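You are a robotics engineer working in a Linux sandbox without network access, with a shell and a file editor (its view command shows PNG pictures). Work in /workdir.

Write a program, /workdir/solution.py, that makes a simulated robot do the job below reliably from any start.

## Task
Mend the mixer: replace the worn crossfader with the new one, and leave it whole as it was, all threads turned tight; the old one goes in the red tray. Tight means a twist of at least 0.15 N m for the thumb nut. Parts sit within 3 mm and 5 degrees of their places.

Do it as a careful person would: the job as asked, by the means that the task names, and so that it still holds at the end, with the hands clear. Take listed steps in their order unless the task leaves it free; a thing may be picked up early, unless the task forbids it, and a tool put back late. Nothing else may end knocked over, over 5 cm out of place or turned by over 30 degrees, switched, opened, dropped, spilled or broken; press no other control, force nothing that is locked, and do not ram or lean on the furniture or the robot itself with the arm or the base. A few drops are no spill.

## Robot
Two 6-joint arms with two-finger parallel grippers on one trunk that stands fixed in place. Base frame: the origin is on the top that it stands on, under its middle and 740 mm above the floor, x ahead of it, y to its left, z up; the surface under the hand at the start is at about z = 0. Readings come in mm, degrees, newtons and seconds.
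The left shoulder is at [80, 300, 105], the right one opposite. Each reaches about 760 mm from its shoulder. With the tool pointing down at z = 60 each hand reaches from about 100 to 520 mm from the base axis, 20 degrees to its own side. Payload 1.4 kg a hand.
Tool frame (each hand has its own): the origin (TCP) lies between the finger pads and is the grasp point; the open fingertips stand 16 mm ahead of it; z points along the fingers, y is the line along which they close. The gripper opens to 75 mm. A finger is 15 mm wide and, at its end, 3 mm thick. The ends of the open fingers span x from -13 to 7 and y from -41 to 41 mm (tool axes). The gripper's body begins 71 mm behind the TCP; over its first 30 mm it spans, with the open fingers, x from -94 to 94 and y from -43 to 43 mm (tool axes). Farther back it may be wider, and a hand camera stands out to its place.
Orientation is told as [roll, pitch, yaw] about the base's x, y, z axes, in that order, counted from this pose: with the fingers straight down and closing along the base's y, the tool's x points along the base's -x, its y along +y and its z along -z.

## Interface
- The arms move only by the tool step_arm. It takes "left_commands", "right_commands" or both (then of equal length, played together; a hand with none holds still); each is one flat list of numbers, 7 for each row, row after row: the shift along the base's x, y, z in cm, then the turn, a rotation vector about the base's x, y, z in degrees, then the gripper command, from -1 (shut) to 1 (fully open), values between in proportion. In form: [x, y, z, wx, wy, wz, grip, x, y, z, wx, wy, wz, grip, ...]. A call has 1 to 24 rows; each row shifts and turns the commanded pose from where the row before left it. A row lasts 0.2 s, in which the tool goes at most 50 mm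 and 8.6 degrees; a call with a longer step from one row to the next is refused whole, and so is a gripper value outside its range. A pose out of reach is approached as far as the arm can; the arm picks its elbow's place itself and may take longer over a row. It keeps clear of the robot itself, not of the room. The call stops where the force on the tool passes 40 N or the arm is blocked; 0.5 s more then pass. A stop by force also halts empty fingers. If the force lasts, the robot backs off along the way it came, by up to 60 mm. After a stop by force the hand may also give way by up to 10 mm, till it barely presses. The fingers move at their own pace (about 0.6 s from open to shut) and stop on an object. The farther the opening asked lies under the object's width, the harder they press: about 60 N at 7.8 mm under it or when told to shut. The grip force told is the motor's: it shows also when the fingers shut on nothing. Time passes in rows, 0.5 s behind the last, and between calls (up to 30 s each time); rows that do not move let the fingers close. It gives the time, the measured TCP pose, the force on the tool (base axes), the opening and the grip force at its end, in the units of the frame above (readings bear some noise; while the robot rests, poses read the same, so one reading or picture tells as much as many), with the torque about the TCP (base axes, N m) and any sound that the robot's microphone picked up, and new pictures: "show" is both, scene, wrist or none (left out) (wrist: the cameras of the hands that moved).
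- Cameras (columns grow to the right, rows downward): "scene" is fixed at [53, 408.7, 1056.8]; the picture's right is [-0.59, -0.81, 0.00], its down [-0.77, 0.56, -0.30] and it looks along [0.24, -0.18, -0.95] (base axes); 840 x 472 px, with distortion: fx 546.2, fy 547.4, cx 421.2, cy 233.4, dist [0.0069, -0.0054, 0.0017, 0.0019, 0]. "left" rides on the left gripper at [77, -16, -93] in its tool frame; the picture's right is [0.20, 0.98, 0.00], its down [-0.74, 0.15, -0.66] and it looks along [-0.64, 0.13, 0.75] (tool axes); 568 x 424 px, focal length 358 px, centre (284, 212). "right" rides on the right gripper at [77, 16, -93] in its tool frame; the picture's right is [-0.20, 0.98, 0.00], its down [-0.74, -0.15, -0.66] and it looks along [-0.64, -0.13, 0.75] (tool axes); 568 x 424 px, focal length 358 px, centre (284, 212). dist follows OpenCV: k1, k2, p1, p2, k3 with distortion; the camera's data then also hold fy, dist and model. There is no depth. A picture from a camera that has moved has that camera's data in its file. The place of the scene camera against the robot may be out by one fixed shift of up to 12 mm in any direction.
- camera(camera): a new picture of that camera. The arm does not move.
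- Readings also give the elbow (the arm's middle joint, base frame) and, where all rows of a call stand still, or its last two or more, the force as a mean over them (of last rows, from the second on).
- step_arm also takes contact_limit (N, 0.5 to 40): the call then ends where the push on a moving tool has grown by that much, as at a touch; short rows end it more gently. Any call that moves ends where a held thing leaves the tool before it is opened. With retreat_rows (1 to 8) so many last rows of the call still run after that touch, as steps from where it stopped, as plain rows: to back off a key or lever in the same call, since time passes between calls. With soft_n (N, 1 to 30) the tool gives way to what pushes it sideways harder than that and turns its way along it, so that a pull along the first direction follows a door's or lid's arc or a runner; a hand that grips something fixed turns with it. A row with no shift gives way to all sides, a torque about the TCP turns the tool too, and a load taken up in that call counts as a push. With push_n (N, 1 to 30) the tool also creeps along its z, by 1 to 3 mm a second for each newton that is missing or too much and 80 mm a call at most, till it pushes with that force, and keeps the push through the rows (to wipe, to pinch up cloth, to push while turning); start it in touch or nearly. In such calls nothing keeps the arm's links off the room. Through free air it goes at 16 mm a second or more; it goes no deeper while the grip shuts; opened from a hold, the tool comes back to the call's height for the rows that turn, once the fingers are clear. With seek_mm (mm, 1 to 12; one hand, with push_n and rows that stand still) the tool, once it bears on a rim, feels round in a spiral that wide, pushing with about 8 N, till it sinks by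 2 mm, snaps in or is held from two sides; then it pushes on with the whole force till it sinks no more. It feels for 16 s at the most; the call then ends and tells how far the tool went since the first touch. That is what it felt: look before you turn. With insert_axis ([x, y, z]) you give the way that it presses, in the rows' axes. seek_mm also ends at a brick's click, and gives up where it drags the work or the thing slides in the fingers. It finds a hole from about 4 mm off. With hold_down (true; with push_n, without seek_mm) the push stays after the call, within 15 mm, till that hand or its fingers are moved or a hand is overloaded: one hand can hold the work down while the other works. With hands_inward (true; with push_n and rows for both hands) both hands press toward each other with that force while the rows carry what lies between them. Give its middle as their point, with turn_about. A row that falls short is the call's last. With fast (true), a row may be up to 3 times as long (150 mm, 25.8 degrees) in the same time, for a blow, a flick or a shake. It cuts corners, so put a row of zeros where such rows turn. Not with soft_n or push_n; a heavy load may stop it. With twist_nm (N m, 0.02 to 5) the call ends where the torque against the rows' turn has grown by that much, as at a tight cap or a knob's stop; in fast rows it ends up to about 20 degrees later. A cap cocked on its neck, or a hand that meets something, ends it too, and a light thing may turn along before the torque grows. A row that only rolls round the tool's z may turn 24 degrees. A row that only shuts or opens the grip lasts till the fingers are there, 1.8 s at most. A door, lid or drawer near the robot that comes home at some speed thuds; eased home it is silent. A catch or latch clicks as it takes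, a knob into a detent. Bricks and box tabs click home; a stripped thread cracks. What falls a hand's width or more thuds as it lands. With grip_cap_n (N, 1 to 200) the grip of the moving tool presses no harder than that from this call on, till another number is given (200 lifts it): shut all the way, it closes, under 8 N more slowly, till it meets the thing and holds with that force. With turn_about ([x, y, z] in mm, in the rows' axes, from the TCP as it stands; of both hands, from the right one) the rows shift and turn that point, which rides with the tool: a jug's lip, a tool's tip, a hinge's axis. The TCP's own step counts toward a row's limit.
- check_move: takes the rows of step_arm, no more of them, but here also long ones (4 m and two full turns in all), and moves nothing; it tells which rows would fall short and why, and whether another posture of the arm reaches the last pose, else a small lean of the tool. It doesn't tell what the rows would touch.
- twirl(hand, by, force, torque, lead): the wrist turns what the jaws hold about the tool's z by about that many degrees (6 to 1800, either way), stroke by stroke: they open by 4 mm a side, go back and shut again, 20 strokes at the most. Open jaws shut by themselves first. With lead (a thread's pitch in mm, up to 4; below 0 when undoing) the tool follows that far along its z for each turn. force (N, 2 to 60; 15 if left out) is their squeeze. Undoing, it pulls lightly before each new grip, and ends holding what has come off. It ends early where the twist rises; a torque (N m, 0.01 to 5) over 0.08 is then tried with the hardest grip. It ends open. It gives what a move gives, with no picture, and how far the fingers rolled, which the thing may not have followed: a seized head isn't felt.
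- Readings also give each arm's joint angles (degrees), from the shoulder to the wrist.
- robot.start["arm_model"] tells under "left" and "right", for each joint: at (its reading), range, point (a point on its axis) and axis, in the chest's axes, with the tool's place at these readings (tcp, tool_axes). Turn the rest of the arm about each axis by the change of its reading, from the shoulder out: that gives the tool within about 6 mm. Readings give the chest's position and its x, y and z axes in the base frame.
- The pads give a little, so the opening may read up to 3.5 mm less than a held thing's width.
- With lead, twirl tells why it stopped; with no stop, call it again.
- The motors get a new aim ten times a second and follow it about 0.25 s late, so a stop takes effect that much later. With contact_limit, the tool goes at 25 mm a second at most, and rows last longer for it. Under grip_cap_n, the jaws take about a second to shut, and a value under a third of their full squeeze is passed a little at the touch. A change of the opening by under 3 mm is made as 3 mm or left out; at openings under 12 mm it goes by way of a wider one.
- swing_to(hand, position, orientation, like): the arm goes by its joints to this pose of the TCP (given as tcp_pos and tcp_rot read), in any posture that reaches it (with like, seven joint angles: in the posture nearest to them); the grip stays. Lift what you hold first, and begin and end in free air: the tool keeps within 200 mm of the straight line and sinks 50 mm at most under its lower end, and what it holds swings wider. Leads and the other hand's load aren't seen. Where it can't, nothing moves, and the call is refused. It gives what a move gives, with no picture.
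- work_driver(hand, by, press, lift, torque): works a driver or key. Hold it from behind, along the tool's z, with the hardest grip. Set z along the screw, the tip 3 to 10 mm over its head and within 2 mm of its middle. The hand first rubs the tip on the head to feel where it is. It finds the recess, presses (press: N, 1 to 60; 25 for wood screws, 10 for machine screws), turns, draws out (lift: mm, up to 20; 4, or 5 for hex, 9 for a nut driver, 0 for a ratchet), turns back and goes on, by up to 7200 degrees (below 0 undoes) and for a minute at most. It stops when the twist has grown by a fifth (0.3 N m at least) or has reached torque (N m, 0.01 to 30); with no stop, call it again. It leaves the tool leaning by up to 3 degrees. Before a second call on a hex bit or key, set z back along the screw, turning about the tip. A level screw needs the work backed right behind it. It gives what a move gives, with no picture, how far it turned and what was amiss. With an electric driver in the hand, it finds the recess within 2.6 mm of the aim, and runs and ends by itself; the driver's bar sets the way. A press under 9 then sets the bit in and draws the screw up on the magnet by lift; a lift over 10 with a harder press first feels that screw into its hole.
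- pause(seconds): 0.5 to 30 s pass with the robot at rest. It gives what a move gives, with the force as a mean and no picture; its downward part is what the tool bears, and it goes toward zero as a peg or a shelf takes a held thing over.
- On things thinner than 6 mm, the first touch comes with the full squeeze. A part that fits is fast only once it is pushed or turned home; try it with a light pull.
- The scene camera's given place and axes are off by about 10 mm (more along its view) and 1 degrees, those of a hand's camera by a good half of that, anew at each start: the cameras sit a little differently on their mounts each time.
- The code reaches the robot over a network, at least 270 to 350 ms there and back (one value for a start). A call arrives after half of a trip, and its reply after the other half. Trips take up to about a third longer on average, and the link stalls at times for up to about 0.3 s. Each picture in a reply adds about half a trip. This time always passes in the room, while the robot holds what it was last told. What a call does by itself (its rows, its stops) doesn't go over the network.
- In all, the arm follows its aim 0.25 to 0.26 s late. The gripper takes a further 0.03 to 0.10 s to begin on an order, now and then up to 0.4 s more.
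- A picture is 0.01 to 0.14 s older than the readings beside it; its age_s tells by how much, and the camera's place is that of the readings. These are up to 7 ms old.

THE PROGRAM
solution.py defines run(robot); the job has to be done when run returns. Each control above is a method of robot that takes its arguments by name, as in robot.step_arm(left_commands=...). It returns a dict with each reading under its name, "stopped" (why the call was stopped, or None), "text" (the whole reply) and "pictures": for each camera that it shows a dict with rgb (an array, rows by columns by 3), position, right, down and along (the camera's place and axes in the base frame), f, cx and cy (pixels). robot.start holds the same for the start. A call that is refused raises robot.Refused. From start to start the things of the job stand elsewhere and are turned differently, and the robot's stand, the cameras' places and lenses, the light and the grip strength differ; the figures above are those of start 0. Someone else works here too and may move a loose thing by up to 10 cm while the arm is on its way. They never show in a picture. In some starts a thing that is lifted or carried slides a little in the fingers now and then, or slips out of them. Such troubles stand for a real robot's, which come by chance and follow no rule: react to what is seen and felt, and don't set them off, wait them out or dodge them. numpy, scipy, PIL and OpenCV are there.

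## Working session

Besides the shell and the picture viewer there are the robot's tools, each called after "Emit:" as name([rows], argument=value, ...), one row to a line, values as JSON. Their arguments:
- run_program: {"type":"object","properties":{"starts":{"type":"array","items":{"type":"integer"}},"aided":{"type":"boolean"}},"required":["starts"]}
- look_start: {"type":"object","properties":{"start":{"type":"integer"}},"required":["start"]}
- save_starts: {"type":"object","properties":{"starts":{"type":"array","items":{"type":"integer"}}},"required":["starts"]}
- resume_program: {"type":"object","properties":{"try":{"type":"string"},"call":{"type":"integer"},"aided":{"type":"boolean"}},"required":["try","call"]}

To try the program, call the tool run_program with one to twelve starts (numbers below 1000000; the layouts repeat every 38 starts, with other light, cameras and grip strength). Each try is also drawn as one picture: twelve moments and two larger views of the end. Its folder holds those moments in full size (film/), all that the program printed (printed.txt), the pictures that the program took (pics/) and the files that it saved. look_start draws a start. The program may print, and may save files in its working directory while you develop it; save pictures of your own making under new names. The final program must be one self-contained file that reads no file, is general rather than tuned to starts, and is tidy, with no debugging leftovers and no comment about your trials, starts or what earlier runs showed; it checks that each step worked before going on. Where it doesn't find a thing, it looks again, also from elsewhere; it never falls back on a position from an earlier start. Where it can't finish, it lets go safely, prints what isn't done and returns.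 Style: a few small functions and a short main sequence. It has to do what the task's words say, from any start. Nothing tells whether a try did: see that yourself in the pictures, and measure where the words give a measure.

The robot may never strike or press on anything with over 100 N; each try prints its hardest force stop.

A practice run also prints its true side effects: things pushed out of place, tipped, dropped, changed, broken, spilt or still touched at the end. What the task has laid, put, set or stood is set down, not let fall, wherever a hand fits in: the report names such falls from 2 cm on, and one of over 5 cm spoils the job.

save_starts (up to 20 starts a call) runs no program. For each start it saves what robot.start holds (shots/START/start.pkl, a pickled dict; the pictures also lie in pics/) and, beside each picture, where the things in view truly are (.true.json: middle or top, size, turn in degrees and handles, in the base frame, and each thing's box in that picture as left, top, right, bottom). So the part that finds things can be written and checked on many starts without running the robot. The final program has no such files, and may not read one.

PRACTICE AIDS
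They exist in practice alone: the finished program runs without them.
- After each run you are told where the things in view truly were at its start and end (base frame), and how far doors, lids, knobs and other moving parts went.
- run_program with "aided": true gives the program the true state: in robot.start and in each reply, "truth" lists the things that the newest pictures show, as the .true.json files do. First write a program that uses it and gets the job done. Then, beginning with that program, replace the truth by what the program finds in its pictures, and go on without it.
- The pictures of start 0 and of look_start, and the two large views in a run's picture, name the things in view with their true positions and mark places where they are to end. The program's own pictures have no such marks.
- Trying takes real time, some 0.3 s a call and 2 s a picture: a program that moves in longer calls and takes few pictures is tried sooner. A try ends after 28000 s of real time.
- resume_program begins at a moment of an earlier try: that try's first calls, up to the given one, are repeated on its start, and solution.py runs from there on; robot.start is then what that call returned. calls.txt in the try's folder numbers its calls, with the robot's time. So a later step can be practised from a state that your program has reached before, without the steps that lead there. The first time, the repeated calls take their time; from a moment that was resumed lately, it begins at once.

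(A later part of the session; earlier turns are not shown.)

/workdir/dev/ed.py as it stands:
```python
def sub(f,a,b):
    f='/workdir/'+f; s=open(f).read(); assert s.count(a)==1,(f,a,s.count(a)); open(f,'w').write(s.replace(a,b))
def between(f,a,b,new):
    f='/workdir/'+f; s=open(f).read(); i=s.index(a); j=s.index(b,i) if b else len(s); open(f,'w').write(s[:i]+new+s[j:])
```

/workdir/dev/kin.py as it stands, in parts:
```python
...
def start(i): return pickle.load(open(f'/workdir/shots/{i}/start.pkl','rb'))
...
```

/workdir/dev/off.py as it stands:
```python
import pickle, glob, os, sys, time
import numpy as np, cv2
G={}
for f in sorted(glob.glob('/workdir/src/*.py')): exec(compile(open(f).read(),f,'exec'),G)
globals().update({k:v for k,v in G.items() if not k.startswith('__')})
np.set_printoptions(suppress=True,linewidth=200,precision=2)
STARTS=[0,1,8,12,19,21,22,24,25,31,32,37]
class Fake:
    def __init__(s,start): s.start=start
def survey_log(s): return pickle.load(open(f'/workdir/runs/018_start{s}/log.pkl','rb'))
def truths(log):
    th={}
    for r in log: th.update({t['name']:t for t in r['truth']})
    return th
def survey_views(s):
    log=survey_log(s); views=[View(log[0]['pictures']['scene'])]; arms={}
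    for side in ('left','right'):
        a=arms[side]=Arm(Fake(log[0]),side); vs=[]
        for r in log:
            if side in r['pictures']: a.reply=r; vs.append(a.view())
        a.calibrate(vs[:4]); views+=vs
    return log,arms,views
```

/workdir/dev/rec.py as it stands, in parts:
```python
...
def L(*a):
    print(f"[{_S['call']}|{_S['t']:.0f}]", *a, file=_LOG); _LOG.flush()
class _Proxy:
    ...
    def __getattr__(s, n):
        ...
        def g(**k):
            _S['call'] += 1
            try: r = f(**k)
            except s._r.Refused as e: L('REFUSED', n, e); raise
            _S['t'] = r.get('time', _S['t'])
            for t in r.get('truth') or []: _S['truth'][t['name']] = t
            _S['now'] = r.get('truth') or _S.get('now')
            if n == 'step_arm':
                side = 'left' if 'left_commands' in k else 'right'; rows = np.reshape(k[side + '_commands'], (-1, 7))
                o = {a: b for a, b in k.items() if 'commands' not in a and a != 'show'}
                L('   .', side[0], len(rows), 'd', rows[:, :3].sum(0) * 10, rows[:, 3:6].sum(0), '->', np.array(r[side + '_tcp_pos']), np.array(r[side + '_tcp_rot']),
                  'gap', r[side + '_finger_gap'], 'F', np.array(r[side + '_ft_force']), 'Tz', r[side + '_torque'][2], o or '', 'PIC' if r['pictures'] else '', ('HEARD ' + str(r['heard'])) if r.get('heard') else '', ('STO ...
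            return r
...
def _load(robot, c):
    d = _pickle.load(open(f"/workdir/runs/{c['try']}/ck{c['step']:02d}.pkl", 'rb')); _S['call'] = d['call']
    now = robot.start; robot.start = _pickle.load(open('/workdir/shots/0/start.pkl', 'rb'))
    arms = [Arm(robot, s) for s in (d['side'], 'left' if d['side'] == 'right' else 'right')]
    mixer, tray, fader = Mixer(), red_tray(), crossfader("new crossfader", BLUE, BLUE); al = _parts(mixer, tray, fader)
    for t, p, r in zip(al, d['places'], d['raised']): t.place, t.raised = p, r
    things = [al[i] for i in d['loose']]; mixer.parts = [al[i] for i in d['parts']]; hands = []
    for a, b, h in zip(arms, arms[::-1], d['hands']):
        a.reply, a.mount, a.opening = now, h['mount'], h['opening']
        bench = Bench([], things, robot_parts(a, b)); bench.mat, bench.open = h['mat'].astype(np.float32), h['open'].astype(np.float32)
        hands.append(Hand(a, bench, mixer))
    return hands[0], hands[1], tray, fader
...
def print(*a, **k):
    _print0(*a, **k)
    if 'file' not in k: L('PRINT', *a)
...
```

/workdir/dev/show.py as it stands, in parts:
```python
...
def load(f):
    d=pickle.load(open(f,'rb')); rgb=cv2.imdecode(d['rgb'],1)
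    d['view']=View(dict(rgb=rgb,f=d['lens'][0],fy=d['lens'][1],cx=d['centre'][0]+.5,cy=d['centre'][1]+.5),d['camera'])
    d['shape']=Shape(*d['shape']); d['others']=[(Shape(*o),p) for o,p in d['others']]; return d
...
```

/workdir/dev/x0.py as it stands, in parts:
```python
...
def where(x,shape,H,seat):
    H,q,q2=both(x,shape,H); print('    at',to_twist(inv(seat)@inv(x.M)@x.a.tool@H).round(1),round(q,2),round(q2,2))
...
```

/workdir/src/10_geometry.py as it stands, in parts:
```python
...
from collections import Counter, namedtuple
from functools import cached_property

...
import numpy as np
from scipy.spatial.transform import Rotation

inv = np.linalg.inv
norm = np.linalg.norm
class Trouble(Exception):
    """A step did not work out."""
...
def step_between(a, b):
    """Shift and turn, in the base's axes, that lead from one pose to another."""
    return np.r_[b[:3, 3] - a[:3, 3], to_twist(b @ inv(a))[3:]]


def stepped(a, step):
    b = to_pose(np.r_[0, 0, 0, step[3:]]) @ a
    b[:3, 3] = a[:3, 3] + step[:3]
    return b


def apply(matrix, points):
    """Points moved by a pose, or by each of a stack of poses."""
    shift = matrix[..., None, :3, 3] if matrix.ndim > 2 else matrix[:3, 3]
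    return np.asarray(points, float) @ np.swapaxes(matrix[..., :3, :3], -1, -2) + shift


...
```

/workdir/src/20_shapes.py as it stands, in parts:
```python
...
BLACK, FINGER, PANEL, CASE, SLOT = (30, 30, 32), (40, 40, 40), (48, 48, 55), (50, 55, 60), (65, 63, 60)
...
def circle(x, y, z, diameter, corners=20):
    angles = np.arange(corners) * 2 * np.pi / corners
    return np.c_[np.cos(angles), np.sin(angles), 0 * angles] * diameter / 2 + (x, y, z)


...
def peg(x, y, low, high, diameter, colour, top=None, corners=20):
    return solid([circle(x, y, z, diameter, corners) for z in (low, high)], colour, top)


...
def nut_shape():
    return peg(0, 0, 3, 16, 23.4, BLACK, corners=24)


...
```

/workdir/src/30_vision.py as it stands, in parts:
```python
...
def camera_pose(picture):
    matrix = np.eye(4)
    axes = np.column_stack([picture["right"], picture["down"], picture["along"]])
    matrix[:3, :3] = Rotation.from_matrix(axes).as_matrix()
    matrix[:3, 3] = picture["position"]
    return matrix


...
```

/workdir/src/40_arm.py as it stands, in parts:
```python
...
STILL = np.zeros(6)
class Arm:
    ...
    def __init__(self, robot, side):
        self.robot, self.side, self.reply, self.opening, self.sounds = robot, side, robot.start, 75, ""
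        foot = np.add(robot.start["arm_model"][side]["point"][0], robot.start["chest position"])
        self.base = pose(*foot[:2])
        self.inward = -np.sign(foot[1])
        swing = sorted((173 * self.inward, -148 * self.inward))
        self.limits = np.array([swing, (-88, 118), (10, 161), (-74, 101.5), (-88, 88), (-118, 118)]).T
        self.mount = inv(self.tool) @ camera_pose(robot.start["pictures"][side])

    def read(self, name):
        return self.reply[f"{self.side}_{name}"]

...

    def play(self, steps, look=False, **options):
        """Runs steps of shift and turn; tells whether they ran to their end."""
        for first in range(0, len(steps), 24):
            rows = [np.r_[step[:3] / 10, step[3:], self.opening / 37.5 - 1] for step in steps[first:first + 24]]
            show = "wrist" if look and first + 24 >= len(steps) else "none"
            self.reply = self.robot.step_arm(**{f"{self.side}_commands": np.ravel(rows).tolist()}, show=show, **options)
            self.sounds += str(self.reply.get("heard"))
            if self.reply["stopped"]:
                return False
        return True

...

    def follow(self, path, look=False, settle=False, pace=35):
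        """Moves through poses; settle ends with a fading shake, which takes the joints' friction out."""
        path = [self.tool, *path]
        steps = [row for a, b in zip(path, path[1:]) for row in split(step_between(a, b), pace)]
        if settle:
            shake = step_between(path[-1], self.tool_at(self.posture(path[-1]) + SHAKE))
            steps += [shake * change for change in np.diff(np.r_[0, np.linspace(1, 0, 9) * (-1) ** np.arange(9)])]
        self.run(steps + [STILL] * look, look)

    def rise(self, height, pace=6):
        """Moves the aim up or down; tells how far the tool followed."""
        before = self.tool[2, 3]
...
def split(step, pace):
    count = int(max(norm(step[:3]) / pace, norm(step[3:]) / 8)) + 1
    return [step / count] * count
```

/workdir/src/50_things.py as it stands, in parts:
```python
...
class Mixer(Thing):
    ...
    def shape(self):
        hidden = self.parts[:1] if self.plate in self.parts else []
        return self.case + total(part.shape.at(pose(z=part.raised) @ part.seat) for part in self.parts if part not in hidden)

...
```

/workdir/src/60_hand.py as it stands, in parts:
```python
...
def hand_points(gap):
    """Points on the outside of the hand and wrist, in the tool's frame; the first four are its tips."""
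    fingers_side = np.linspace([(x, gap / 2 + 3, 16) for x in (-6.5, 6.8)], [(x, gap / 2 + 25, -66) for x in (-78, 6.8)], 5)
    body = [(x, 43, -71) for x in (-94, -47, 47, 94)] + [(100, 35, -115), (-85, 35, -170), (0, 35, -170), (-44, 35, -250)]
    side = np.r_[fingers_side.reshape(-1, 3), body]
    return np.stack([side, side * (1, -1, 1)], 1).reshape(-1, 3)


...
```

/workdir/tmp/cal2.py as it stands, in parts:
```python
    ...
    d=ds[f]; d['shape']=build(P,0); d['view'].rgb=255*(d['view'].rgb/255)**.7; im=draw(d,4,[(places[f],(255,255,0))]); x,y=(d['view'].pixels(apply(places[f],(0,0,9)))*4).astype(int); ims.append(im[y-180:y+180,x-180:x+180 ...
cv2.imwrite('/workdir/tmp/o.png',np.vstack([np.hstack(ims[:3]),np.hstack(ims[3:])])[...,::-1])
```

```bash
cd /workdir && cat > tmp/k1.py <<'EOF'
import sys,re; sys.path.insert(0,'/workdir/dev')
from off import *
from collections import Counter
D=pickle.load(open('runs/023_start0/probe.pkl','rb'))
c=Counter(); B=[]
for d in D:
    m=re.search(r'\(row (\d+): ([^;]*); short by ([\d.]+) mm and ([\d.]+)',d['text'])
    if not m: c[d['side'],d['own'],d['text'][:30]]+=1; d['row']=None; continue
    d['row'],d['why'],d['short']=int(m[1]),m[2],float(m[3]); c[d['side'],d['own'],m[2],'early' if d['row']<=5 else '']+=1
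for k,v in sorted(c.items(),key=str): print(k,v)
pickle.dump(D,open('tmp/k1.pkl','wb'))
for d in D:
    if d['row'] and d['row']>5 and not d['own'] and d['side']=='left':
        T=d['path'][d['row']-1]; P=apply(T,hand_points(37)); r=norm(P[:,:2]-(-40,-15),axis=1); k=r.argmin()
        B.append((T[2,3],r[k],k,*P[k],d['short'],np.degrees(np.arccos(-T[2,2]))))
B=np.array(sorted(B)); print(B[::3].round())
EOF
python3 tmp/k1.py
```

```text
('left', False, "the arm would meet the robot's body", '') 105
('left', False, "the arm would meet the robot's body", 'early') 110
('left', False, 'every row is in reach') 7
('left', False, 'the arm would meet the other arm', 'early') 9
('left', True, "the arm would meet the robot's body", '') 78
('left', True, "the arm would meet the robot's body", 'early') 15
('left', True, 'every row is in reach') 6
('right', False, "the arm would meet the robot's body", '') 53
('right', False, "the arm would meet the robot's body", 'early') 64
('right', False, 'every row is in reach') 4
('right', False, 'the arm would meet the other arm', 'early') 5
('right', True, "the arm would meet the robot's body", '') 27
('right', True, "the arm would meet the robot's body", 'early') 11
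('right', True, 'every row is in reach') 6
[[ 20.  21.  27. -40.   6.  91.   9.   0.]
 [ 20.  34.  29. -17.  11. 135.   8.   0.]
 [ 20.  56.  21.   2. -53.  91.   7.   0.]
 [ 20.  59.  31.  18.  -3. 151.   9.  20.]
 [ 20.  69.  29.  29. -15.  94.  11.  20.]
 [ 20.  71.  27. -23.  54.   4.  13.  45.]
 [ 20.  73.  21.  11. -67.  91.   5.   0.]
 [ 20.  79.  21.  34.  13.  91.   7.   0.]
 [ 20.  88.  19.  47. -22.  86.   9.   0.]
 [ 20.  95.  21.  54.  -1. 137.   4.  45.]
 [ 40.   7.  26. -45. -20. 111.  11.   0.]
 [ 40.  38.  26. -11.   9. 139.   5.  20.]
 [ 40.  64.  31.  24. -16. 171.   4.  20.]
 [ 40.  68.  21.  27.  -7. 111.  10.   0.]
 [ 40.  74.  21.  31. -37. 157.   9.  45.]
 [ 70.  17.  29. -30. -29. 185.   6.   0.]
 [ 70.  25.  29. -15. -17. 144.   5.  20.]
 [ 70.  35.  29.  -6. -23. 185.   9.  nan]
 [ 70.  39.  25.  -8.   7. 141.   5.   0.]
 [ 70.  44.  21. -43.  29. 169.  11.  20.]
 [ 70.  49.  26.   9. -15. 183.   6.  37.]
 [ 70.  68.  23.  16.  24. 141.  10.   0.]
 [100.  14.  29. -28.  -8. 215.   9.   0.]
 [100.  25.  21. -39. -40. 135.   5.  20.]
 [100.  34.  21.  -6. -14. 199.   8.  20.]
 [100.  48.  16. -84.   4. 166.   6.   0.]
 [100.  54.  23.  13.  -3. 171.   6.   0.]
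 [130.   5.  27. -43. -11. 201.   7.   0.]
 [130.  26.  30. -45. -40. 261.   6.  20.]
 [130.  44.  21. -55.  26. 201.   4.   0.]
 [130.  59.  20. -60.  40. 201.  11.   0.]
 [160.  27.  27. -61.   2. 231.  11.   0.]
 [160.  33.  17.  -7. -15. 226.   6.   0.]
 [160.  35.  24. -23.  15. 231.   7.   0.]
 [160.  52.  20. -38.  37. 231.   6.   0.]]/workdir/tmp/k1.py:15: RuntimeWarning: invalid value encountered in arccos
  B.append((T[2,3],r[k],k,*P[k],d['short'],np.degrees(np.arccos(-T[2,2]))))
```

```bash
cd /workdir && cat > tmp/k2.py <<'EOF'
import sys,re; sys.path.insert(0,'/workdir/dev')
from off import *
D=pickle.load(open('tmp/k1.pkl','rb'))
def dense(gap=37):
    P=[np.linspace((x,y*(gap/2+2),16),(x2,y*(gap/2+22),-66),8) for x,x2 in((-6,-70),(6,6)) for y in(-1,1)]
    P+=[np.array([(x,y,z) for x in np.linspace(-94,94,14) for y in(-43,0,43) for z in(-71,-86,-100)])]
    P+=[np.array([(-44+x,y,z) for x in(-30,0,30) for y in(-30,0,30) for z in np.arange(-240,-100,15)])]
    return np.vstack(P)
H=dense()
free=np.vstack([apply(np.array(d['path'][:(d['row'] or 99)-1]).reshape(-1,4,4),H).reshape(-1,3) for d in D])
ims=[]
for lo,hi in((0,40),(40,80),(80,120),(120,160),(160,200),(200,250),(250,300),(300,400)):
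    im=np.full((600,400,3),255,np.uint8); P=free[(free[:,2]>=lo)&(free[:,2]<hi)]
    px=lambda x,y:(int((x+300)*.7),int((430-y)*.7))
    u=((P[:,0]+300)*.7).astype(int); v=((430-P[:,1])*.7).astype(int); ok=(u>=0)&(u<400)&(v>=0)&(v<600); im[v[ok],u[ok]]=(60,160,60)
    for p in((60,300),(60,-300),(-40,-15)): cv2.circle(im,px(*p),4,(0,0,255),-1)
    for x in(-200,-100,0,100,200): cv2.line(im,px(x,430),px(x,-430),(200,100,0),1)
    for y in range(-400,401,100): cv2.line(im,px(-300,y),px(300,y),(200,100,0),1)
    cv2.putText(im,f'{lo}-{hi}',(5,20),0,.6,(0,0,0),2); ims.append(im)
cv2.imwrite('tmp/o.png',np.vstack([np.hstack(ims[:4]),np.hstack(ims[4:])]))
EOF
python3 tmp/k2.py
```

```text
(no output)
```

View /workdir/tmp/o.png

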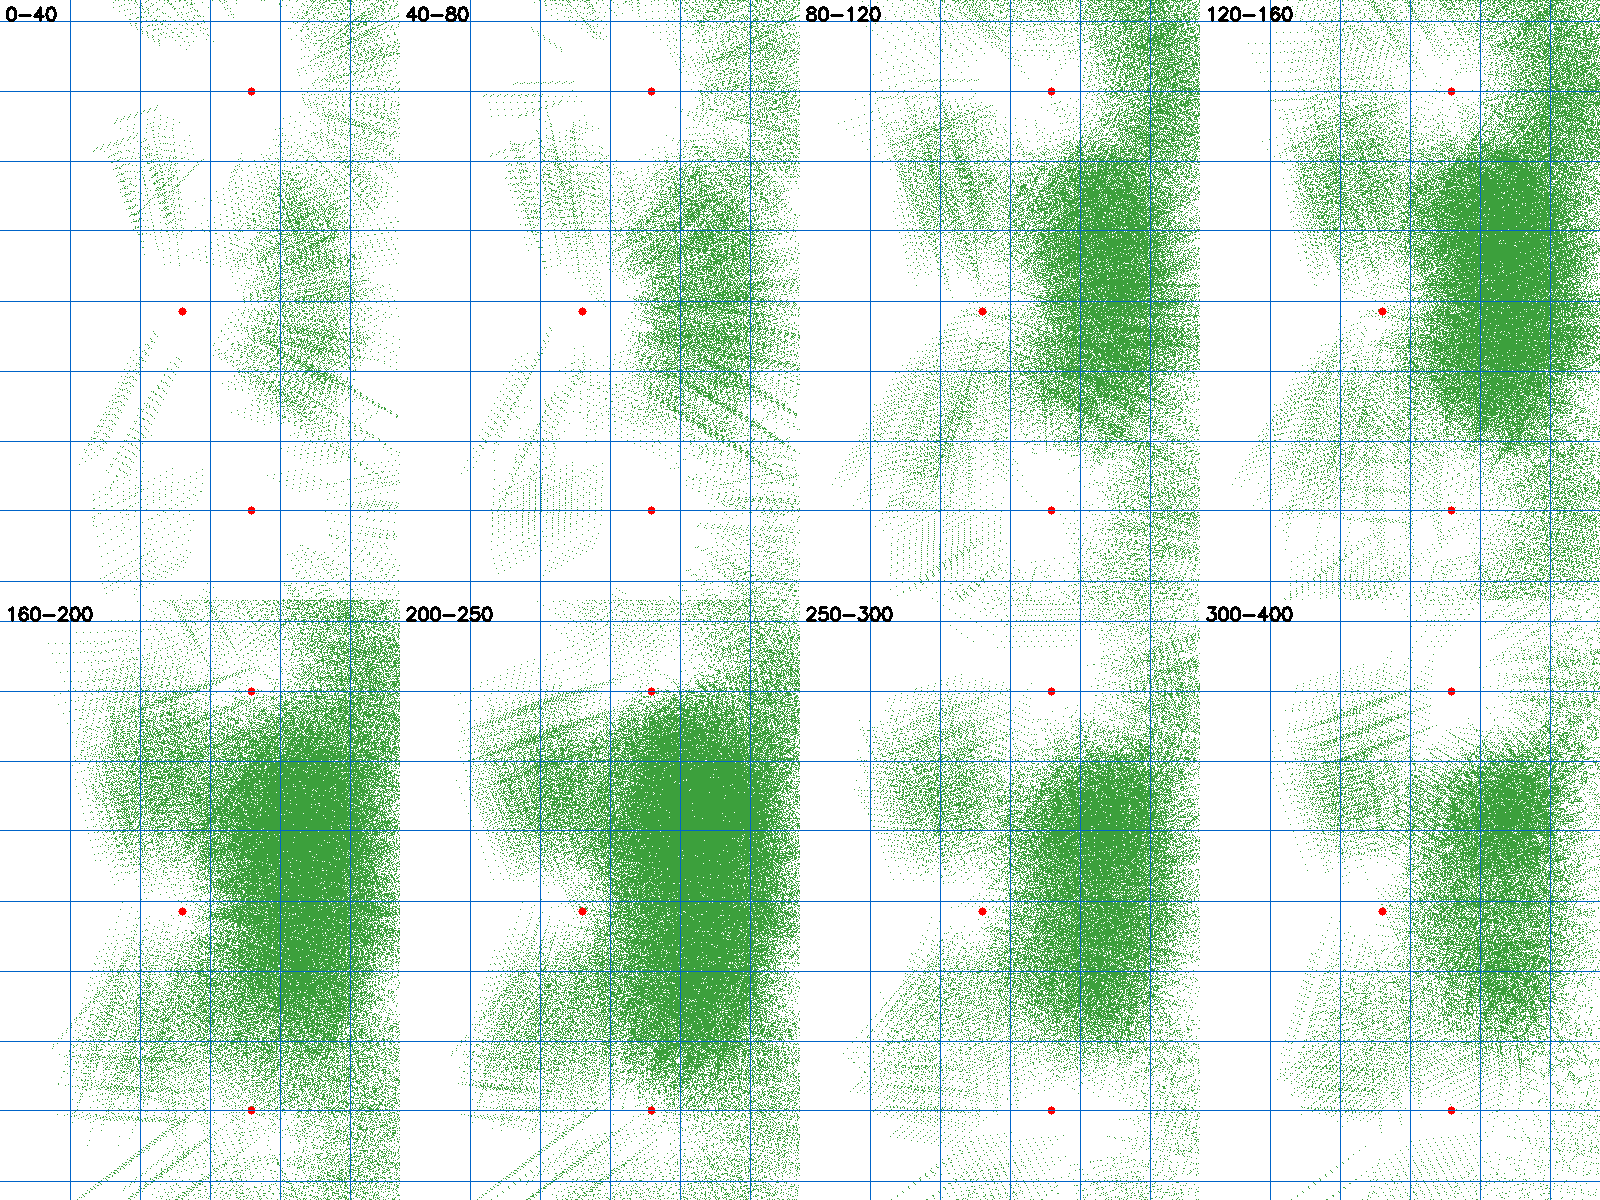

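View /workdir/runs/023_start0/film.png

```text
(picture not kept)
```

```bash
cd /workdir && cat >> tmp/k2.py <<'EOF'
ims=[]
fr=free.copy(); fr[:,1]=np.abs(fr[:,1])
for lo,hi in((0,40),(40,80),(80,120),(120,160),(160,200),(200,240),(240,280),(280,340)):
    im=np.full((450,400,3),255,np.uint8); P=fr[(fr[:,1]>=lo)&(fr[:,1]<hi)]
    u=((P[:,0]+200)).astype(int); v=((430-P[:,2])).astype(int); ok=(u>=0)&(u<400)&(v>=0)&(v<450); im[v[ok],u[ok]]=(60,160,60)
    for x in(-100,0,100): cv2.line(im,(x+200,0),(x+200,450),(200,100,0),1)
    for z in(0,100,200,300): cv2.line(im,(0,430-z),(400,430-z),(200,100,0),1)
    cv2.putText(im,f'|y| {lo}-{hi}',(5,20),0,.6,(0,0,0),2); im[:,-1]=0; ims.append(im)
cv2.imwrite('tmp/o.png',np.vstack([np.hstack(ims[:4]),np.hstack(ims[4:])]))
EOF
python3 tmp/k2.py
```

```text
(no output)
```

View /workdir/tmp/o.png

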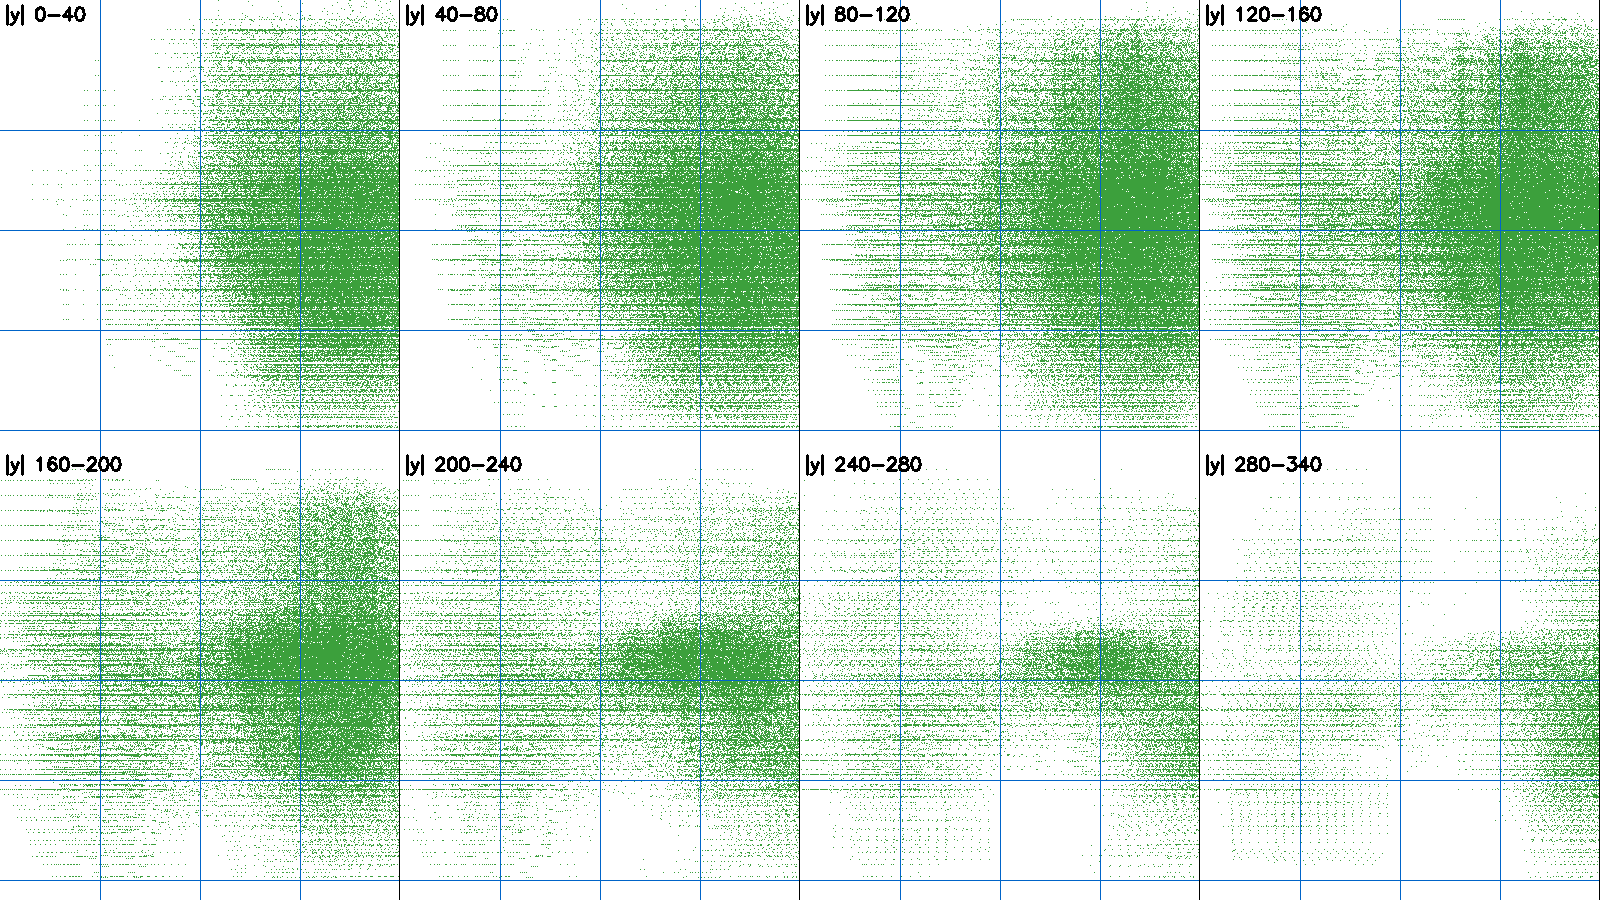

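```bash
cd /workdir && cat > tmp/k3.py <<'EOF'
import sys,re; sys.path.insert(0,'/workdir/dev')
from off import *
from scipy.optimize import least_squares, differential_evolution
D=pickle.load(open('tmp/k1.pkl','rb'))
B=[]
for d in D:
    if d['row'] and d['row']>5 and 'body' in d['why']:
        a,b=d['path'][d['row']-2],d['path'][d['row']-1]; s=np.clip(1-d['short']/10,0,1); T=a.copy(); T[:3,3]=a[:3,3]*(1-s)+b[:3,3]*s; B.append((T,d))
Ts=np.array([b[0] for b in B])
for T,d in sorted(B,key=lambda b:(b[1]['own'],b[0][2,3]))[::3]:
    tips=apply(T,[(0,0,16),(-44,0,-164),(-44,0,-240)])
    print(d['side'][0],int(d['own']),tips[0].round(),tips[1].round(),tips[2].round(),'x',T[:3,0].round(1),'short',d['short'])
EOF
python3 tmp/k3.py
```

```text
l 0 [ 46. -43.   4.] [ 87. -57. 184.] [ 87. -57. 260.] x [-0.9  0.3 -0. ] short 13.0
l 0 [70. 30.  4.] [113.  20. 184.] [113.  20. 260.] x [-1.   0.2 -0. ] short 9.0
l 0 [106.   9.   4.] [106. -35. 184.] [106. -35. 260.] x [ 0.  1. -0.] short 8.0
l 0 [138. -50.   5.] [124. -35. 189.] [106. -17. 261.] x [-0.7  0.7 -0.3] short 7.0
l 0 [87. -6.  9.] [148.  68. 167.] [182. 110. 221.] x [ 0.4  0.5 -0.7] short 5.0
l 0 [102.  74.   4.] [ 63.  54. 184.] [ 63.  54. 260.] x [ 0.9  0.5 -0. ] short 8.0
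l 0 [153. -81.   5.] [ 55. -51. 159.] [ 30. -44. 230.] x [ 0.9 -0.3  0.3] short 9.0
l 0 [107. -97.   4.] [ 64. -86. 184.] [ 64. -86. 260.] x [ 1.  -0.2 -0. ] short 8.0
l 0 [170.  -1.   5.] [ 67.  -9. 159.] [ 41. -11. 230.] x [0.9 0.1 0.3] short 5.0
l 0 [-66. 100.   5.] [-51.  87. 189.] [-32.  69. 261.] x [ 0.7 -0.6 -0.3] short 4.0
r 0 [ 88. -31.   4.] [122.  -3. 184.] [122.  -3. 260.] x [-0.8 -0.6 -0. ] short 9.0
r 0 [ 139. -142.    7.] [ 56. -24. 124.] [ 30.  13. 185.] x [ 0.5 -0.7  0.6] short 12.0
r 0 [ 20. -50.   7.] [ 134. -137.  124.] [ 170. -165.  185.] x [-0.6  0.5  0.6] short 9.0
r 0 [ 76. -88.   4.] [ 111. -115.  184.] [ 111. -115.  260.] x [-0.8  0.6 -0. ] short 7.0
l 0 [ 56. -78.  29.] [137. -26. 187.] [183.   2. 241.] x [ 0.6  0.4 -0.7] short 10.0
l 0 [155.  61.  25.] [ 81. -11. 179.] [ 63. -29. 250.] x [0.7 0.7 0.3] short 4.0
l 0 [112.  17.  24.] [ 68.  10. 204.] [ 68.  10. 280.] x [ 1.   0.2 -0. ] short 5.0
l 0 [53. 82. 24.] [ 96.  73. 204.] [ 96.  73. 280.] x [-1.   0.2 -0. ] short 4.0
l 0 [ 61. -58.  24.] [105. -54. 204.] [105. -54. 280.] x [-1.  -0.1 -0. ] short 11.0
r 0 [ 58. -32.  27.] [201. -36. 144.] [247. -37. 205.] x [-0.8  0.   0.6] short 9.0
r 0 [ 46. -81.  24.] [ 90. -80. 204.] [ 90. -80. 280.] x [-1. -0. -0.] short 8.0
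r 0 [ 54. -19.  25.] [157. -17. 179.] [183. -17. 250.] x [-0.9 -0.   0.3] short 12.0
l 0 [107. 135.  55.] [  8. 107. 209.] [-17. 101. 280.] x [0.9 0.2 0.3] short 5.0
l 0 [108. -15.  54.] [ 73. -42. 234.] [ 73. -42. 310.] x [ 0.8  0.6 -0. ] short 8.0
l 0 [ 36. -23.  54.] [ 80. -25. 234.] [ 80. -25. 310.] x [-1.  0. -0.] short 6.0
l 0 [83. 50. 54.] [124.  66. 234.] [124.  66. 310.] x [-0.9 -0.4 -0. ] short 9.0
l 0 [30. 21. 55.] [129.  49. 209.] [154.  57. 280.] x [-0.9 -0.3  0.3] short 4.0
l 0 [109. -97.  55.] [ 95. -82. 239.] [ 78. -63. 311.] x [-0.6  0.7 -0.3] short 5.0
l 0 [ 64. -32.  54.] [102. -10. 234.] [102. -10. 310.] x [-0.9 -0.5 -0. ] short 5.0
r 0 [28. 67. 57.] [164.  22. 174.] [208.   8. 235.] x [-0.8  0.2  0.6] short 12.0
r 0 [ 77. -61.  59.] [  -6. -110.  217.] [ -52. -137.  271.] x [-0.6 -0.4 -0.7] short 9.0
r 0 [ 55. -50.  55.] [ 35. -51. 239.] [  9. -52. 311.] x [-0.9 -0.1 -0.3] short 6.0
l 0 [-74. 136.  84.] [-68.  93. 264.] [-68.  93. 340.] x [-0.1  1.  -0. ] short 5.0
l 0 [ 70. -40.  85.] [ 90. -35. 269.] [115. -27. 341.] x [ 0.9  0.3 -0.3] short 8.0
l 0 [87. 14. 84.] [ 43.  17. 264.] [ 43.  17. 340.] x [ 1.  -0.1 -0. ] short 12.0
l 0 [ 28. 112.  84.] [ 44.  71. 264.] [ 44.  71. 340.] x [-0.4  0.9 -0. ] short 4.0
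l 0 [78. 29. 84.] [122.  26. 264.] [122.  26. 340.] x [-1.   0.1 -0. ] short 6.0
r 0 [27. 48. 85.] [ 25.  28. 269.] [ 21.   3. 341.] x [-0.1 -0.9 -0.3] short 8.0
r 0 [ 80. -14.  84.] [124. -15. 264.] [124. -15. 340.] x [-1.  0. -0.] short 12.0
r 0 [114. -83.  85.] [ 67.   9. 239.] [ 56.  32. 310.] x [ 0.4 -0.8  0.3] short 4.0
r 0 [ 68. -87.  84.] [ 27. -72. 264.] [ 27. -72. 340.] x [ 0.9 -0.3 -0. ] short 11.0
l 0 [-96.  92. 115.] [-77.  97. 299.] [-52. 103. 371.] x [ 0.9  0.2 -0.3] short 11.0
l 0 [  83. -130.  117.] [-57. -99. 234.] [-102.  -89.  295.] x [ 0.8 -0.2  0.6] short 12.0
l 0 [ 46.  63. 114.] [ 90.  68. 294.] [ 90.  68. 370.] x [-1.  -0.1 -0. ] short 6.0
l 0 [-13. 143. 114.] [-47. 115. 294.] [-47. 115. 370.] x [ 0.8  0.6 -0. ] short 11.0
r 0 [-64. -96. 114.] [-97. -67. 294.] [-97. -67. 370.] x [ 0.7 -0.7 -0. ] short 5.0
r 0 [122. -31. 115.] [102. -29. 299.] [ 76. -25. 371.] x [-0.9  0.1 -0.3] short 7.0
l 0 [ 50.  37. 144.] [ 42.  -6. 324.] [ 42.  -6. 400.] x [ 0.2  1.  -0. ] short 4.0
l 0 [ 20.  62. 145.] [  3.  72. 329.] [-20.  85. 401.] x [-0.8  0.5 -0.3] short 7.0
l 0 [129. -92. 149.] [ 57. -28. 307.] [ 17.   8. 361.] x [-0.5  0.5 -0.7] short 5.0
l 0 [ 44.  10. 144.] [ 39. -34. 324.] [ 39. -34. 400.] x [ 0.1  1.  -0. ] short 8.0
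l 0 [ 42.  67. 144.] [ 42.  23. 324.] [ 42.  23. 400.] x [ 0.  1. -0.] short 6.0
r 0 [-106.  -73.  149.] [ -33. -136.  307.] [   8. -171.  361.] x [ 0.5 -0.5 -0.7] short 7.0
l 1 [190. 373.   4.] [152. 396. 184.] [152. 396. 260.] x [ 0.9 -0.5 -0. ] short 4.0
l 1 [174. 353.   4.] [196. 315. 184.] [196. 315. 260.] x [-0.5  0.9 -0. ] short 13.0
l 1 [157. 372.   5.] [155. 475. 159.] [155. 501. 230.] x [ 0.  -0.9  0.3] short 9.0
l 1 [173. 384.   4.] [146. 419. 184.] [146. 419. 260.] x [ 0.6 -0.8 -0. ] short 6.0
l 1 [254. 330.   5.] [235. 324. 189.] [210. 318. 261.] x [-0.9 -0.2 -0.3] short 6.0
l 1 [202. 218.   4.] [234. 187. 184.] [234. 187. 260.] x [-0.7  0.7 -0. ] short 9.0
l 1 [ 89. 225.   5.] [179. 174. 159.] [201. 161. 230.] x [-0.8  0.5  0.3] short 10.0
l 1 [176. 232.   5.] [161. 217. 189.] [143. 199. 261.] x [-0.7 -0.7 -0.3] short 8.0
l 1 [-49. 369.   7.] [ -5. 505. 124.] [  9. 549. 185.] x [-0.2 -0.8  0.6] short 7.0
l 1 [ 46. 455.   5.] [ 61. 442. 189.] [ 79. 424. 261.] x [ 0.7 -0.6 -0.3] short 7.0
l 1 [161. 409.   5.] [173. 307. 159.] [175. 281. 230.] x [-0.1  0.9  0.3] short 10.0
r 1 [ 233. -281.    9.] [ 148. -235.  167.] [ 101. -210.  221.] x [-0.6  0.3 -0.7] short 11.0
r 1 [ -55. -374.    7.] [ -51. -230.  124.] [ -49. -185.  185.] x [-0.  -0.8  0.6] short 7.0
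l 1 [262. 253.  25.] [243. 260. 209.] [219. 269. 281.] x [-0.9  0.3 -0.3] short 7.0
l 1 [146. 403.  24.] [123. 441. 204.] [123. 441. 280.] x [ 0.5 -0.9 -0. ] short 9.0
l 1 [115. 242.  27.] [254. 280. 144.] [298. 292. 205.] x [-0.8 -0.2  0.6] short 11.0
l 1 [-34. 409.  24.] [ -0. 436. 204.] [ -0. 436. 280.] x [-0.8 -0.6 -0. ] short 9.0
l 1 [151. 214.  24.] [149. 170. 204.] [149. 170. 280.] x [ 0.  1. -0.] short 10.0
l 1 [150. 309.  27.] [216. 182. 144.] [237. 141. 205.] x [-0.4  0.7  0.6] short 9.0
r 1 [ 219. -311.   24.] [ 262. -304.  204.] [ 262. -304.  280.] x [-1.  -0.1 -0. ] short 4.0
r 1 [ 191. -328.   25.] [ 180. -226.  179.] [ 177. -200.  250.] x [ 0.1 -0.9  0.3] short 7.0
r 1 [ 149. -345.   24.] [ 164. -387.  204.] [ 164. -387.  280.] x [-0.3  0.9 -0. ] short 5.0
l 1 [149. 415.  54.] [105. 420. 234.] [105. 420. 310.] x [ 1.  -0.1 -0. ] short 11.0
l 1 [-75. 298.  54.] [-58. 257. 234.] [-58. 257. 310.] x [-0.4  0.9 -0. ] short 10.0
l 1 [220. 191.  59.] [129. 221. 217.] [ 78. 237. 271.] x [-0.7  0.2 -0.7] short 8.0
l 1 [115. 426.  55.] [ 84. 524. 209.] [ 76. 549. 280.] x [ 0.3 -0.9  0.3] short 6.0
r 1 [ 204. -403.   57.] [ 176. -262.  174.] [ 167. -217.  235.] x [ 0.2 -0.8  0.6] short 5.0
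r 1 [  72. -145.   54.] [ 109. -169.  234.] [ 109. -169.  310.] x [-0.8  0.5 -0. ] short 10.0
l 1 [-47. 261.  85.] [-43. 281. 269.] [-38. 306. 341.] x [ 0.2  0.9 -0.3] short 6.0
l 1 [176. 285.  85.] [172. 305. 269.] [167. 330. 341.] x [-0.2  0.9 -0.3] short 10.0
l 1 [-48. 262.  84.] [-29. 222. 264.] [-29. 222. 340.] x [-0.4  0.9 -0. ] short 10.0
l 1 [ 41. 397.  84.] [ 53. 440. 264.] [ 53. 440. 340.] x [-0.3 -1.  -0. ] short 4.0
r 1 [  26. -409.   84.] [ -18. -402.  264.] [ -18. -402.  340.] x [ 1.  -0.1 -0. ] short 9.0
r 1 [ 163. -321.   84.] [ 207. -318.  264.] [ 207. -318.  340.] x [-1.  -0.1 -0. ] short 11.0
l 1 [272. 337. 119.] [178. 319. 277.] [125. 308. 331.] x [-0.7 -0.1 -0.7] short 9.0
```

```bash
cd /workdir && cat > tmp/k4.py <<'EOF'
import sys,re; sys.path.insert(0,'/workdir/dev')
from off import *
from scipy.optimize import least_squares
D=pickle.load(open('tmp/k1.pkl','rb'))
B=[]
for d in D:
    if d['row'] and d['row']>5 and 'body' in d['why']:
        a,b=d['path'][d['row']-2],d['path'][d['row']-1]; s=np.clip(1-d['short']/10,0,1); T=a.copy(); T[:3,3]=a[:3,3]*(1-s)+b[:3,3]*s; B.append((T,d))
Ts=np.array([b[0] for b in B]); own=np.array([b[1]['own'] for b in B]); sg=np.array([1 if b[1]['side']=='left' else -1 for b in B])
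Ti=inv(Ts)
def box(P,lo,hi):
    c,h=(np.array(lo)+hi)/2,(np.array(hi)-lo)/2; q=np.abs(P-c)-h
    return norm(np.maximum(q,0),axis=-1)+np.minimum(q.max(-1),0)
def handd(P,p):
    ds=[box(P,(p[0],-p[2],-120),(p[1],p[2],p[3])),box(P,(p[4],-p[5],-71),(7,p[5],16)),norm(P-np.c_[np.full(P.shape[:-1],-44).ravel(),0*P[...,0].ravel(),np.clip(P[...,2],-250,-100).ravel()].reshape(P.shape),axis=-1)-p[6],norm(P-(p[7],0,p[8]),axis=-1)-p[9]]
    return np.min(ds,0).min(-1)
def dist(p):
    mast=np.c_[np.full(60,p[10]),np.full(60,p[11]),np.linspace(0,480,60)]
    rail=np.c_[np.full(60,p[13]),np.linspace(-300,300,60),np.full(60,p[14])]
    out=[handd(apply(Ti,mast),p)-p[12],handd(apply(Ti,rail),p)-p[15]]
    foot=np.array([np.c_[np.full(8,p[16]),np.full(8,300*s),np.linspace(0,p[17],8)] for s in sg]); F=np.einsum('nij,nkj->nki',Ti[:,:3,:3],foot)+Ti[:,None,:3,3]
    out.append(handd(F,p)-p[18])
    return np.array(out)
p0=np.array([-94,94,43,-71,-60,35,35,80,-100,30,-30,0,30,0,10,25,60,100,55.])
r=least_squares(lambda p:np.r_[dist(p).min(0),(p-p0)*.05],p0,loss='soft_l1',f_scale=3)
print(r.x.round(0)); d=dist(r.x); k=d.argmin(0)
for i in range(3): print(i,(k==i).sum(),np.percentile(d.min(0)[k==i],[0,5,25,50,75,95,100]).round())
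P=apply(Ts,hand_points(37))
for i,f in enumerate((lambda:norm(P[...,:2]-r.x[10:12],axis=-1),lambda:norm(P[...,[0,2]]-r.x[13:15],axis=-1),lambda:norm(P-np.stack([0*P[...,0]+r.x[16],0*P[...,0]+300*sg[:,None],np.minimum(P[...,2],r.x[17])],-1),axis=-1))):
    print('hand_points',i,np.percentile(f().min(-1)[k==i],[0,5,25,50,75,95,100]).round())
EOF
python3 tmp/k4.py
```

```text
[-200.  244.  171.  -72.  -43.   53.   26.   80. -100.   30.  -36.    3.  -22.   82.   73.  -23.   47.  187.  -17.]
0 130 [-2. -1. -1.  0.  1.  2.  2.]
1 28 [-1. -1. -0. -0.  0.  2. 16.]
2 105 [-7. -5. -3.  1.  2.  7. 37.]
hand_points 0 [  5.  13.  31.  44.  64.  93. 109.]
hand_points 1 [ 2.  5.  7. 12. 21. 77. 92.]
hand_points 2 [ 12.  21.  55.  71.  98. 118. 145.]
```

```bash
cd /workdir && python3 - <<'EOF'
s=open('tmp/k4.py').read()
s=s.replace("p0,loss='soft_l1'","p0,bounds=(np.where(np.isin(np.arange(19),[12,15,18]),10,p0-40),p0+40),loss='soft_l1'")
open('tmp/k4.py','w').write(s)
EOF
python3 tmp/k4.py
```

```text
[-101.   65.   30.  -72.  -66.   62.   -5.  105.  -99.    2.  -39.    1.   24.   28.   45.   10.   57.  107.   67.]
0 73 [-26. -13.  -6.  -0.   9.  23.  30.]
1 92 [-33. -20. -10.  -1.   5.  19.  23.]
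2 98 [-35. -24.  -9.   0.   8.  28.  46.]
hand_points 0 [ 4. 13. 25. 37. 45. 58. 69.]
hand_points 1 [ 1.  9. 15. 24. 33. 55. 76.]
hand_points 2 [ 15.  31.  61.  78.  89. 109. 130.]
```

```bash
cd /workdir
cat > tmp/ed1.py <<'EOF'
import sys; sys.path.insert(0,'/workdir/dev')
from ed import *
sub('src/10_geometry.py','from scipy.spatial','from scipy.linalg import expm, logm\nfrom scipy.spatial')
sub('src/20_shapes.py','return peg(0, 0, 3, 16, 23.4, BLACK, corners=24)','return peg(0, 0, 0.35, 4.7, 14, BLACK, corners=16) + peg(0, 0, 4.7, 15.65, 23, BLACK, corners=24)')
sub('src/40_arm.py','''        self.mount = inv(self.tool) @ camera_pose(robot.start["pictures"][side])
''','''        self.mount = inv(self.tool) @ camera_pose(robot.start["pictures"][side])
        self.aim, self.droop, self.hitch = self.tool, STILL, None
''')
between('src/40_arm.py','    def play(self','    def follow(','''    def commands(self, steps):
        rows = [np.r_[step[:3] / 10, step[3:], self.opening / 37.5 - 1] for step in steps]
        return {f"{self.side}_commands": np.ravel(rows).tolist()}

    def reaches(self, path):
        """Whether the robot's own body lets the arm follow a path."""
        picks = np.unique(np.linspace(0, len(path) - 1, 24).round().astype(int))
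        try:
            return "body" not in self.robot.check_move(**self.commands(steps_along([self.aim, *np.array(path)[picks]])))["text"]
        except self.robot.Refused:
            return True

    def play(self, steps, look=False, **options):
        """Runs steps of shift and turn; tells whether they ran to their end."""
        for first in range(0, len(steps), 24):
            part, show = steps[first:first + 24], "wrist" if look and first + 24 >= len(steps) else "none"
            self.reply = self.robot.step_arm(**self.commands(part), show=show, **options)
            self.sounds += str(self.reply.get("heard"))
            self.hitch = self.reply["stopped"] or ("out of reach" in self.reply["text"] and "a pose is out of reach")
            self.aim = self.tool if self.hitch else reduce(stepped, part, self.aim)
            if self.hitch:
                return False
        return True

    def run(self, steps, look=False, **options):
        if not self.play(steps, look, **options):
            raise Trouble(self.hitch)

    def relax(self):
        """Takes the aim back to where the tool is, so that it presses on nothing."""
        self.play(split(step_between(self.aim, stepped(self.tool, self.droop)), 8))

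''')
sub('src/40_arm.py','''        path = [self.tool, *path]
        steps = [row for a, b in zip(path, path[1:]) for row in split(step_between(a, b), pace)]
''','''        steps = [row for step in steps_along([self.tool, *path]) for row in split(step, pace)]
''')
sub('src/40_arm.py','''        self.run(steps + [STILL] * look, look)
''','''        self.run(steps + [STILL] * look, look)
        if settle:
            self.droop = step_between(self.tool, self.aim)
''')
sub('src/10_geometry.py','def apply(matrix','''def steps_along(path):
    return [step_between(a, b) for a, b in zip(path, path[1:])]


def apply(matrix''')
sub('src/10_geometry.py','import cached_property','import cached_property, reduce')
sub('dev/rec.py',"""('STOP ' + str(r['stopped'])) if r['stopped'] else '')""","""('STOP ' + str(r['stopped'])) if r['stopped'] else '', [(a, b) for a, b in r.items() if 'reach' in a] or '')
                if 'seek_mm' in k: L('   text', [l for l in r['text'].split('\\n') if not l.startswith(('left_', 'right_', 'chest', 'time'))])
            if n == 'check_move' and 'every' not in r['text']: L('   check', r['text'][:150])""")
sub('dev/rec.py',"a.reply, a.mount, a.opening = now, h['mount'], h['opening']","a.reply, a.mount, a.opening = now, h['mount'], h['opening']; a.aim = a.tool")
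EOF
python3 tmp/ed1.py; grep -n "out of reach" -r runs/021_start*/printed.txt | head; head -30 runs/021_start0/calls.txt
```

```text
1 2.9 s step_arm
2 7.4 s step_arm
3 10.4 s step_arm
4 13.9 s step_arm
5 18.5 s step_arm
6 21.6 s step_arm
7 22.3 s camera
8 30.4 s step_arm
9 34.8 s step_arm
10 37.6 s step_arm
11 43.6 s step_arm
12 49.3 s step_arm
13 51.5 s step_arm
14 54.4 s step_arm
15 57.2 s step_arm
16 57.7 s camera
17 69.4 s step_arm
18 71.5 s step_arm
19 92.7 s step_arm
20 96.9 s step_arm
21 100.6 s step_arm
22 102.3 s step_arm
23 104.2 s step_arm
24 109.8 s step_arm
25 110.8 s step_arm
26 112.1 s step_arm
27 113.2 s step_arm
28 114.2 s step_arm
29 115.5 s step_arm
30 116.8 s step_arm
```

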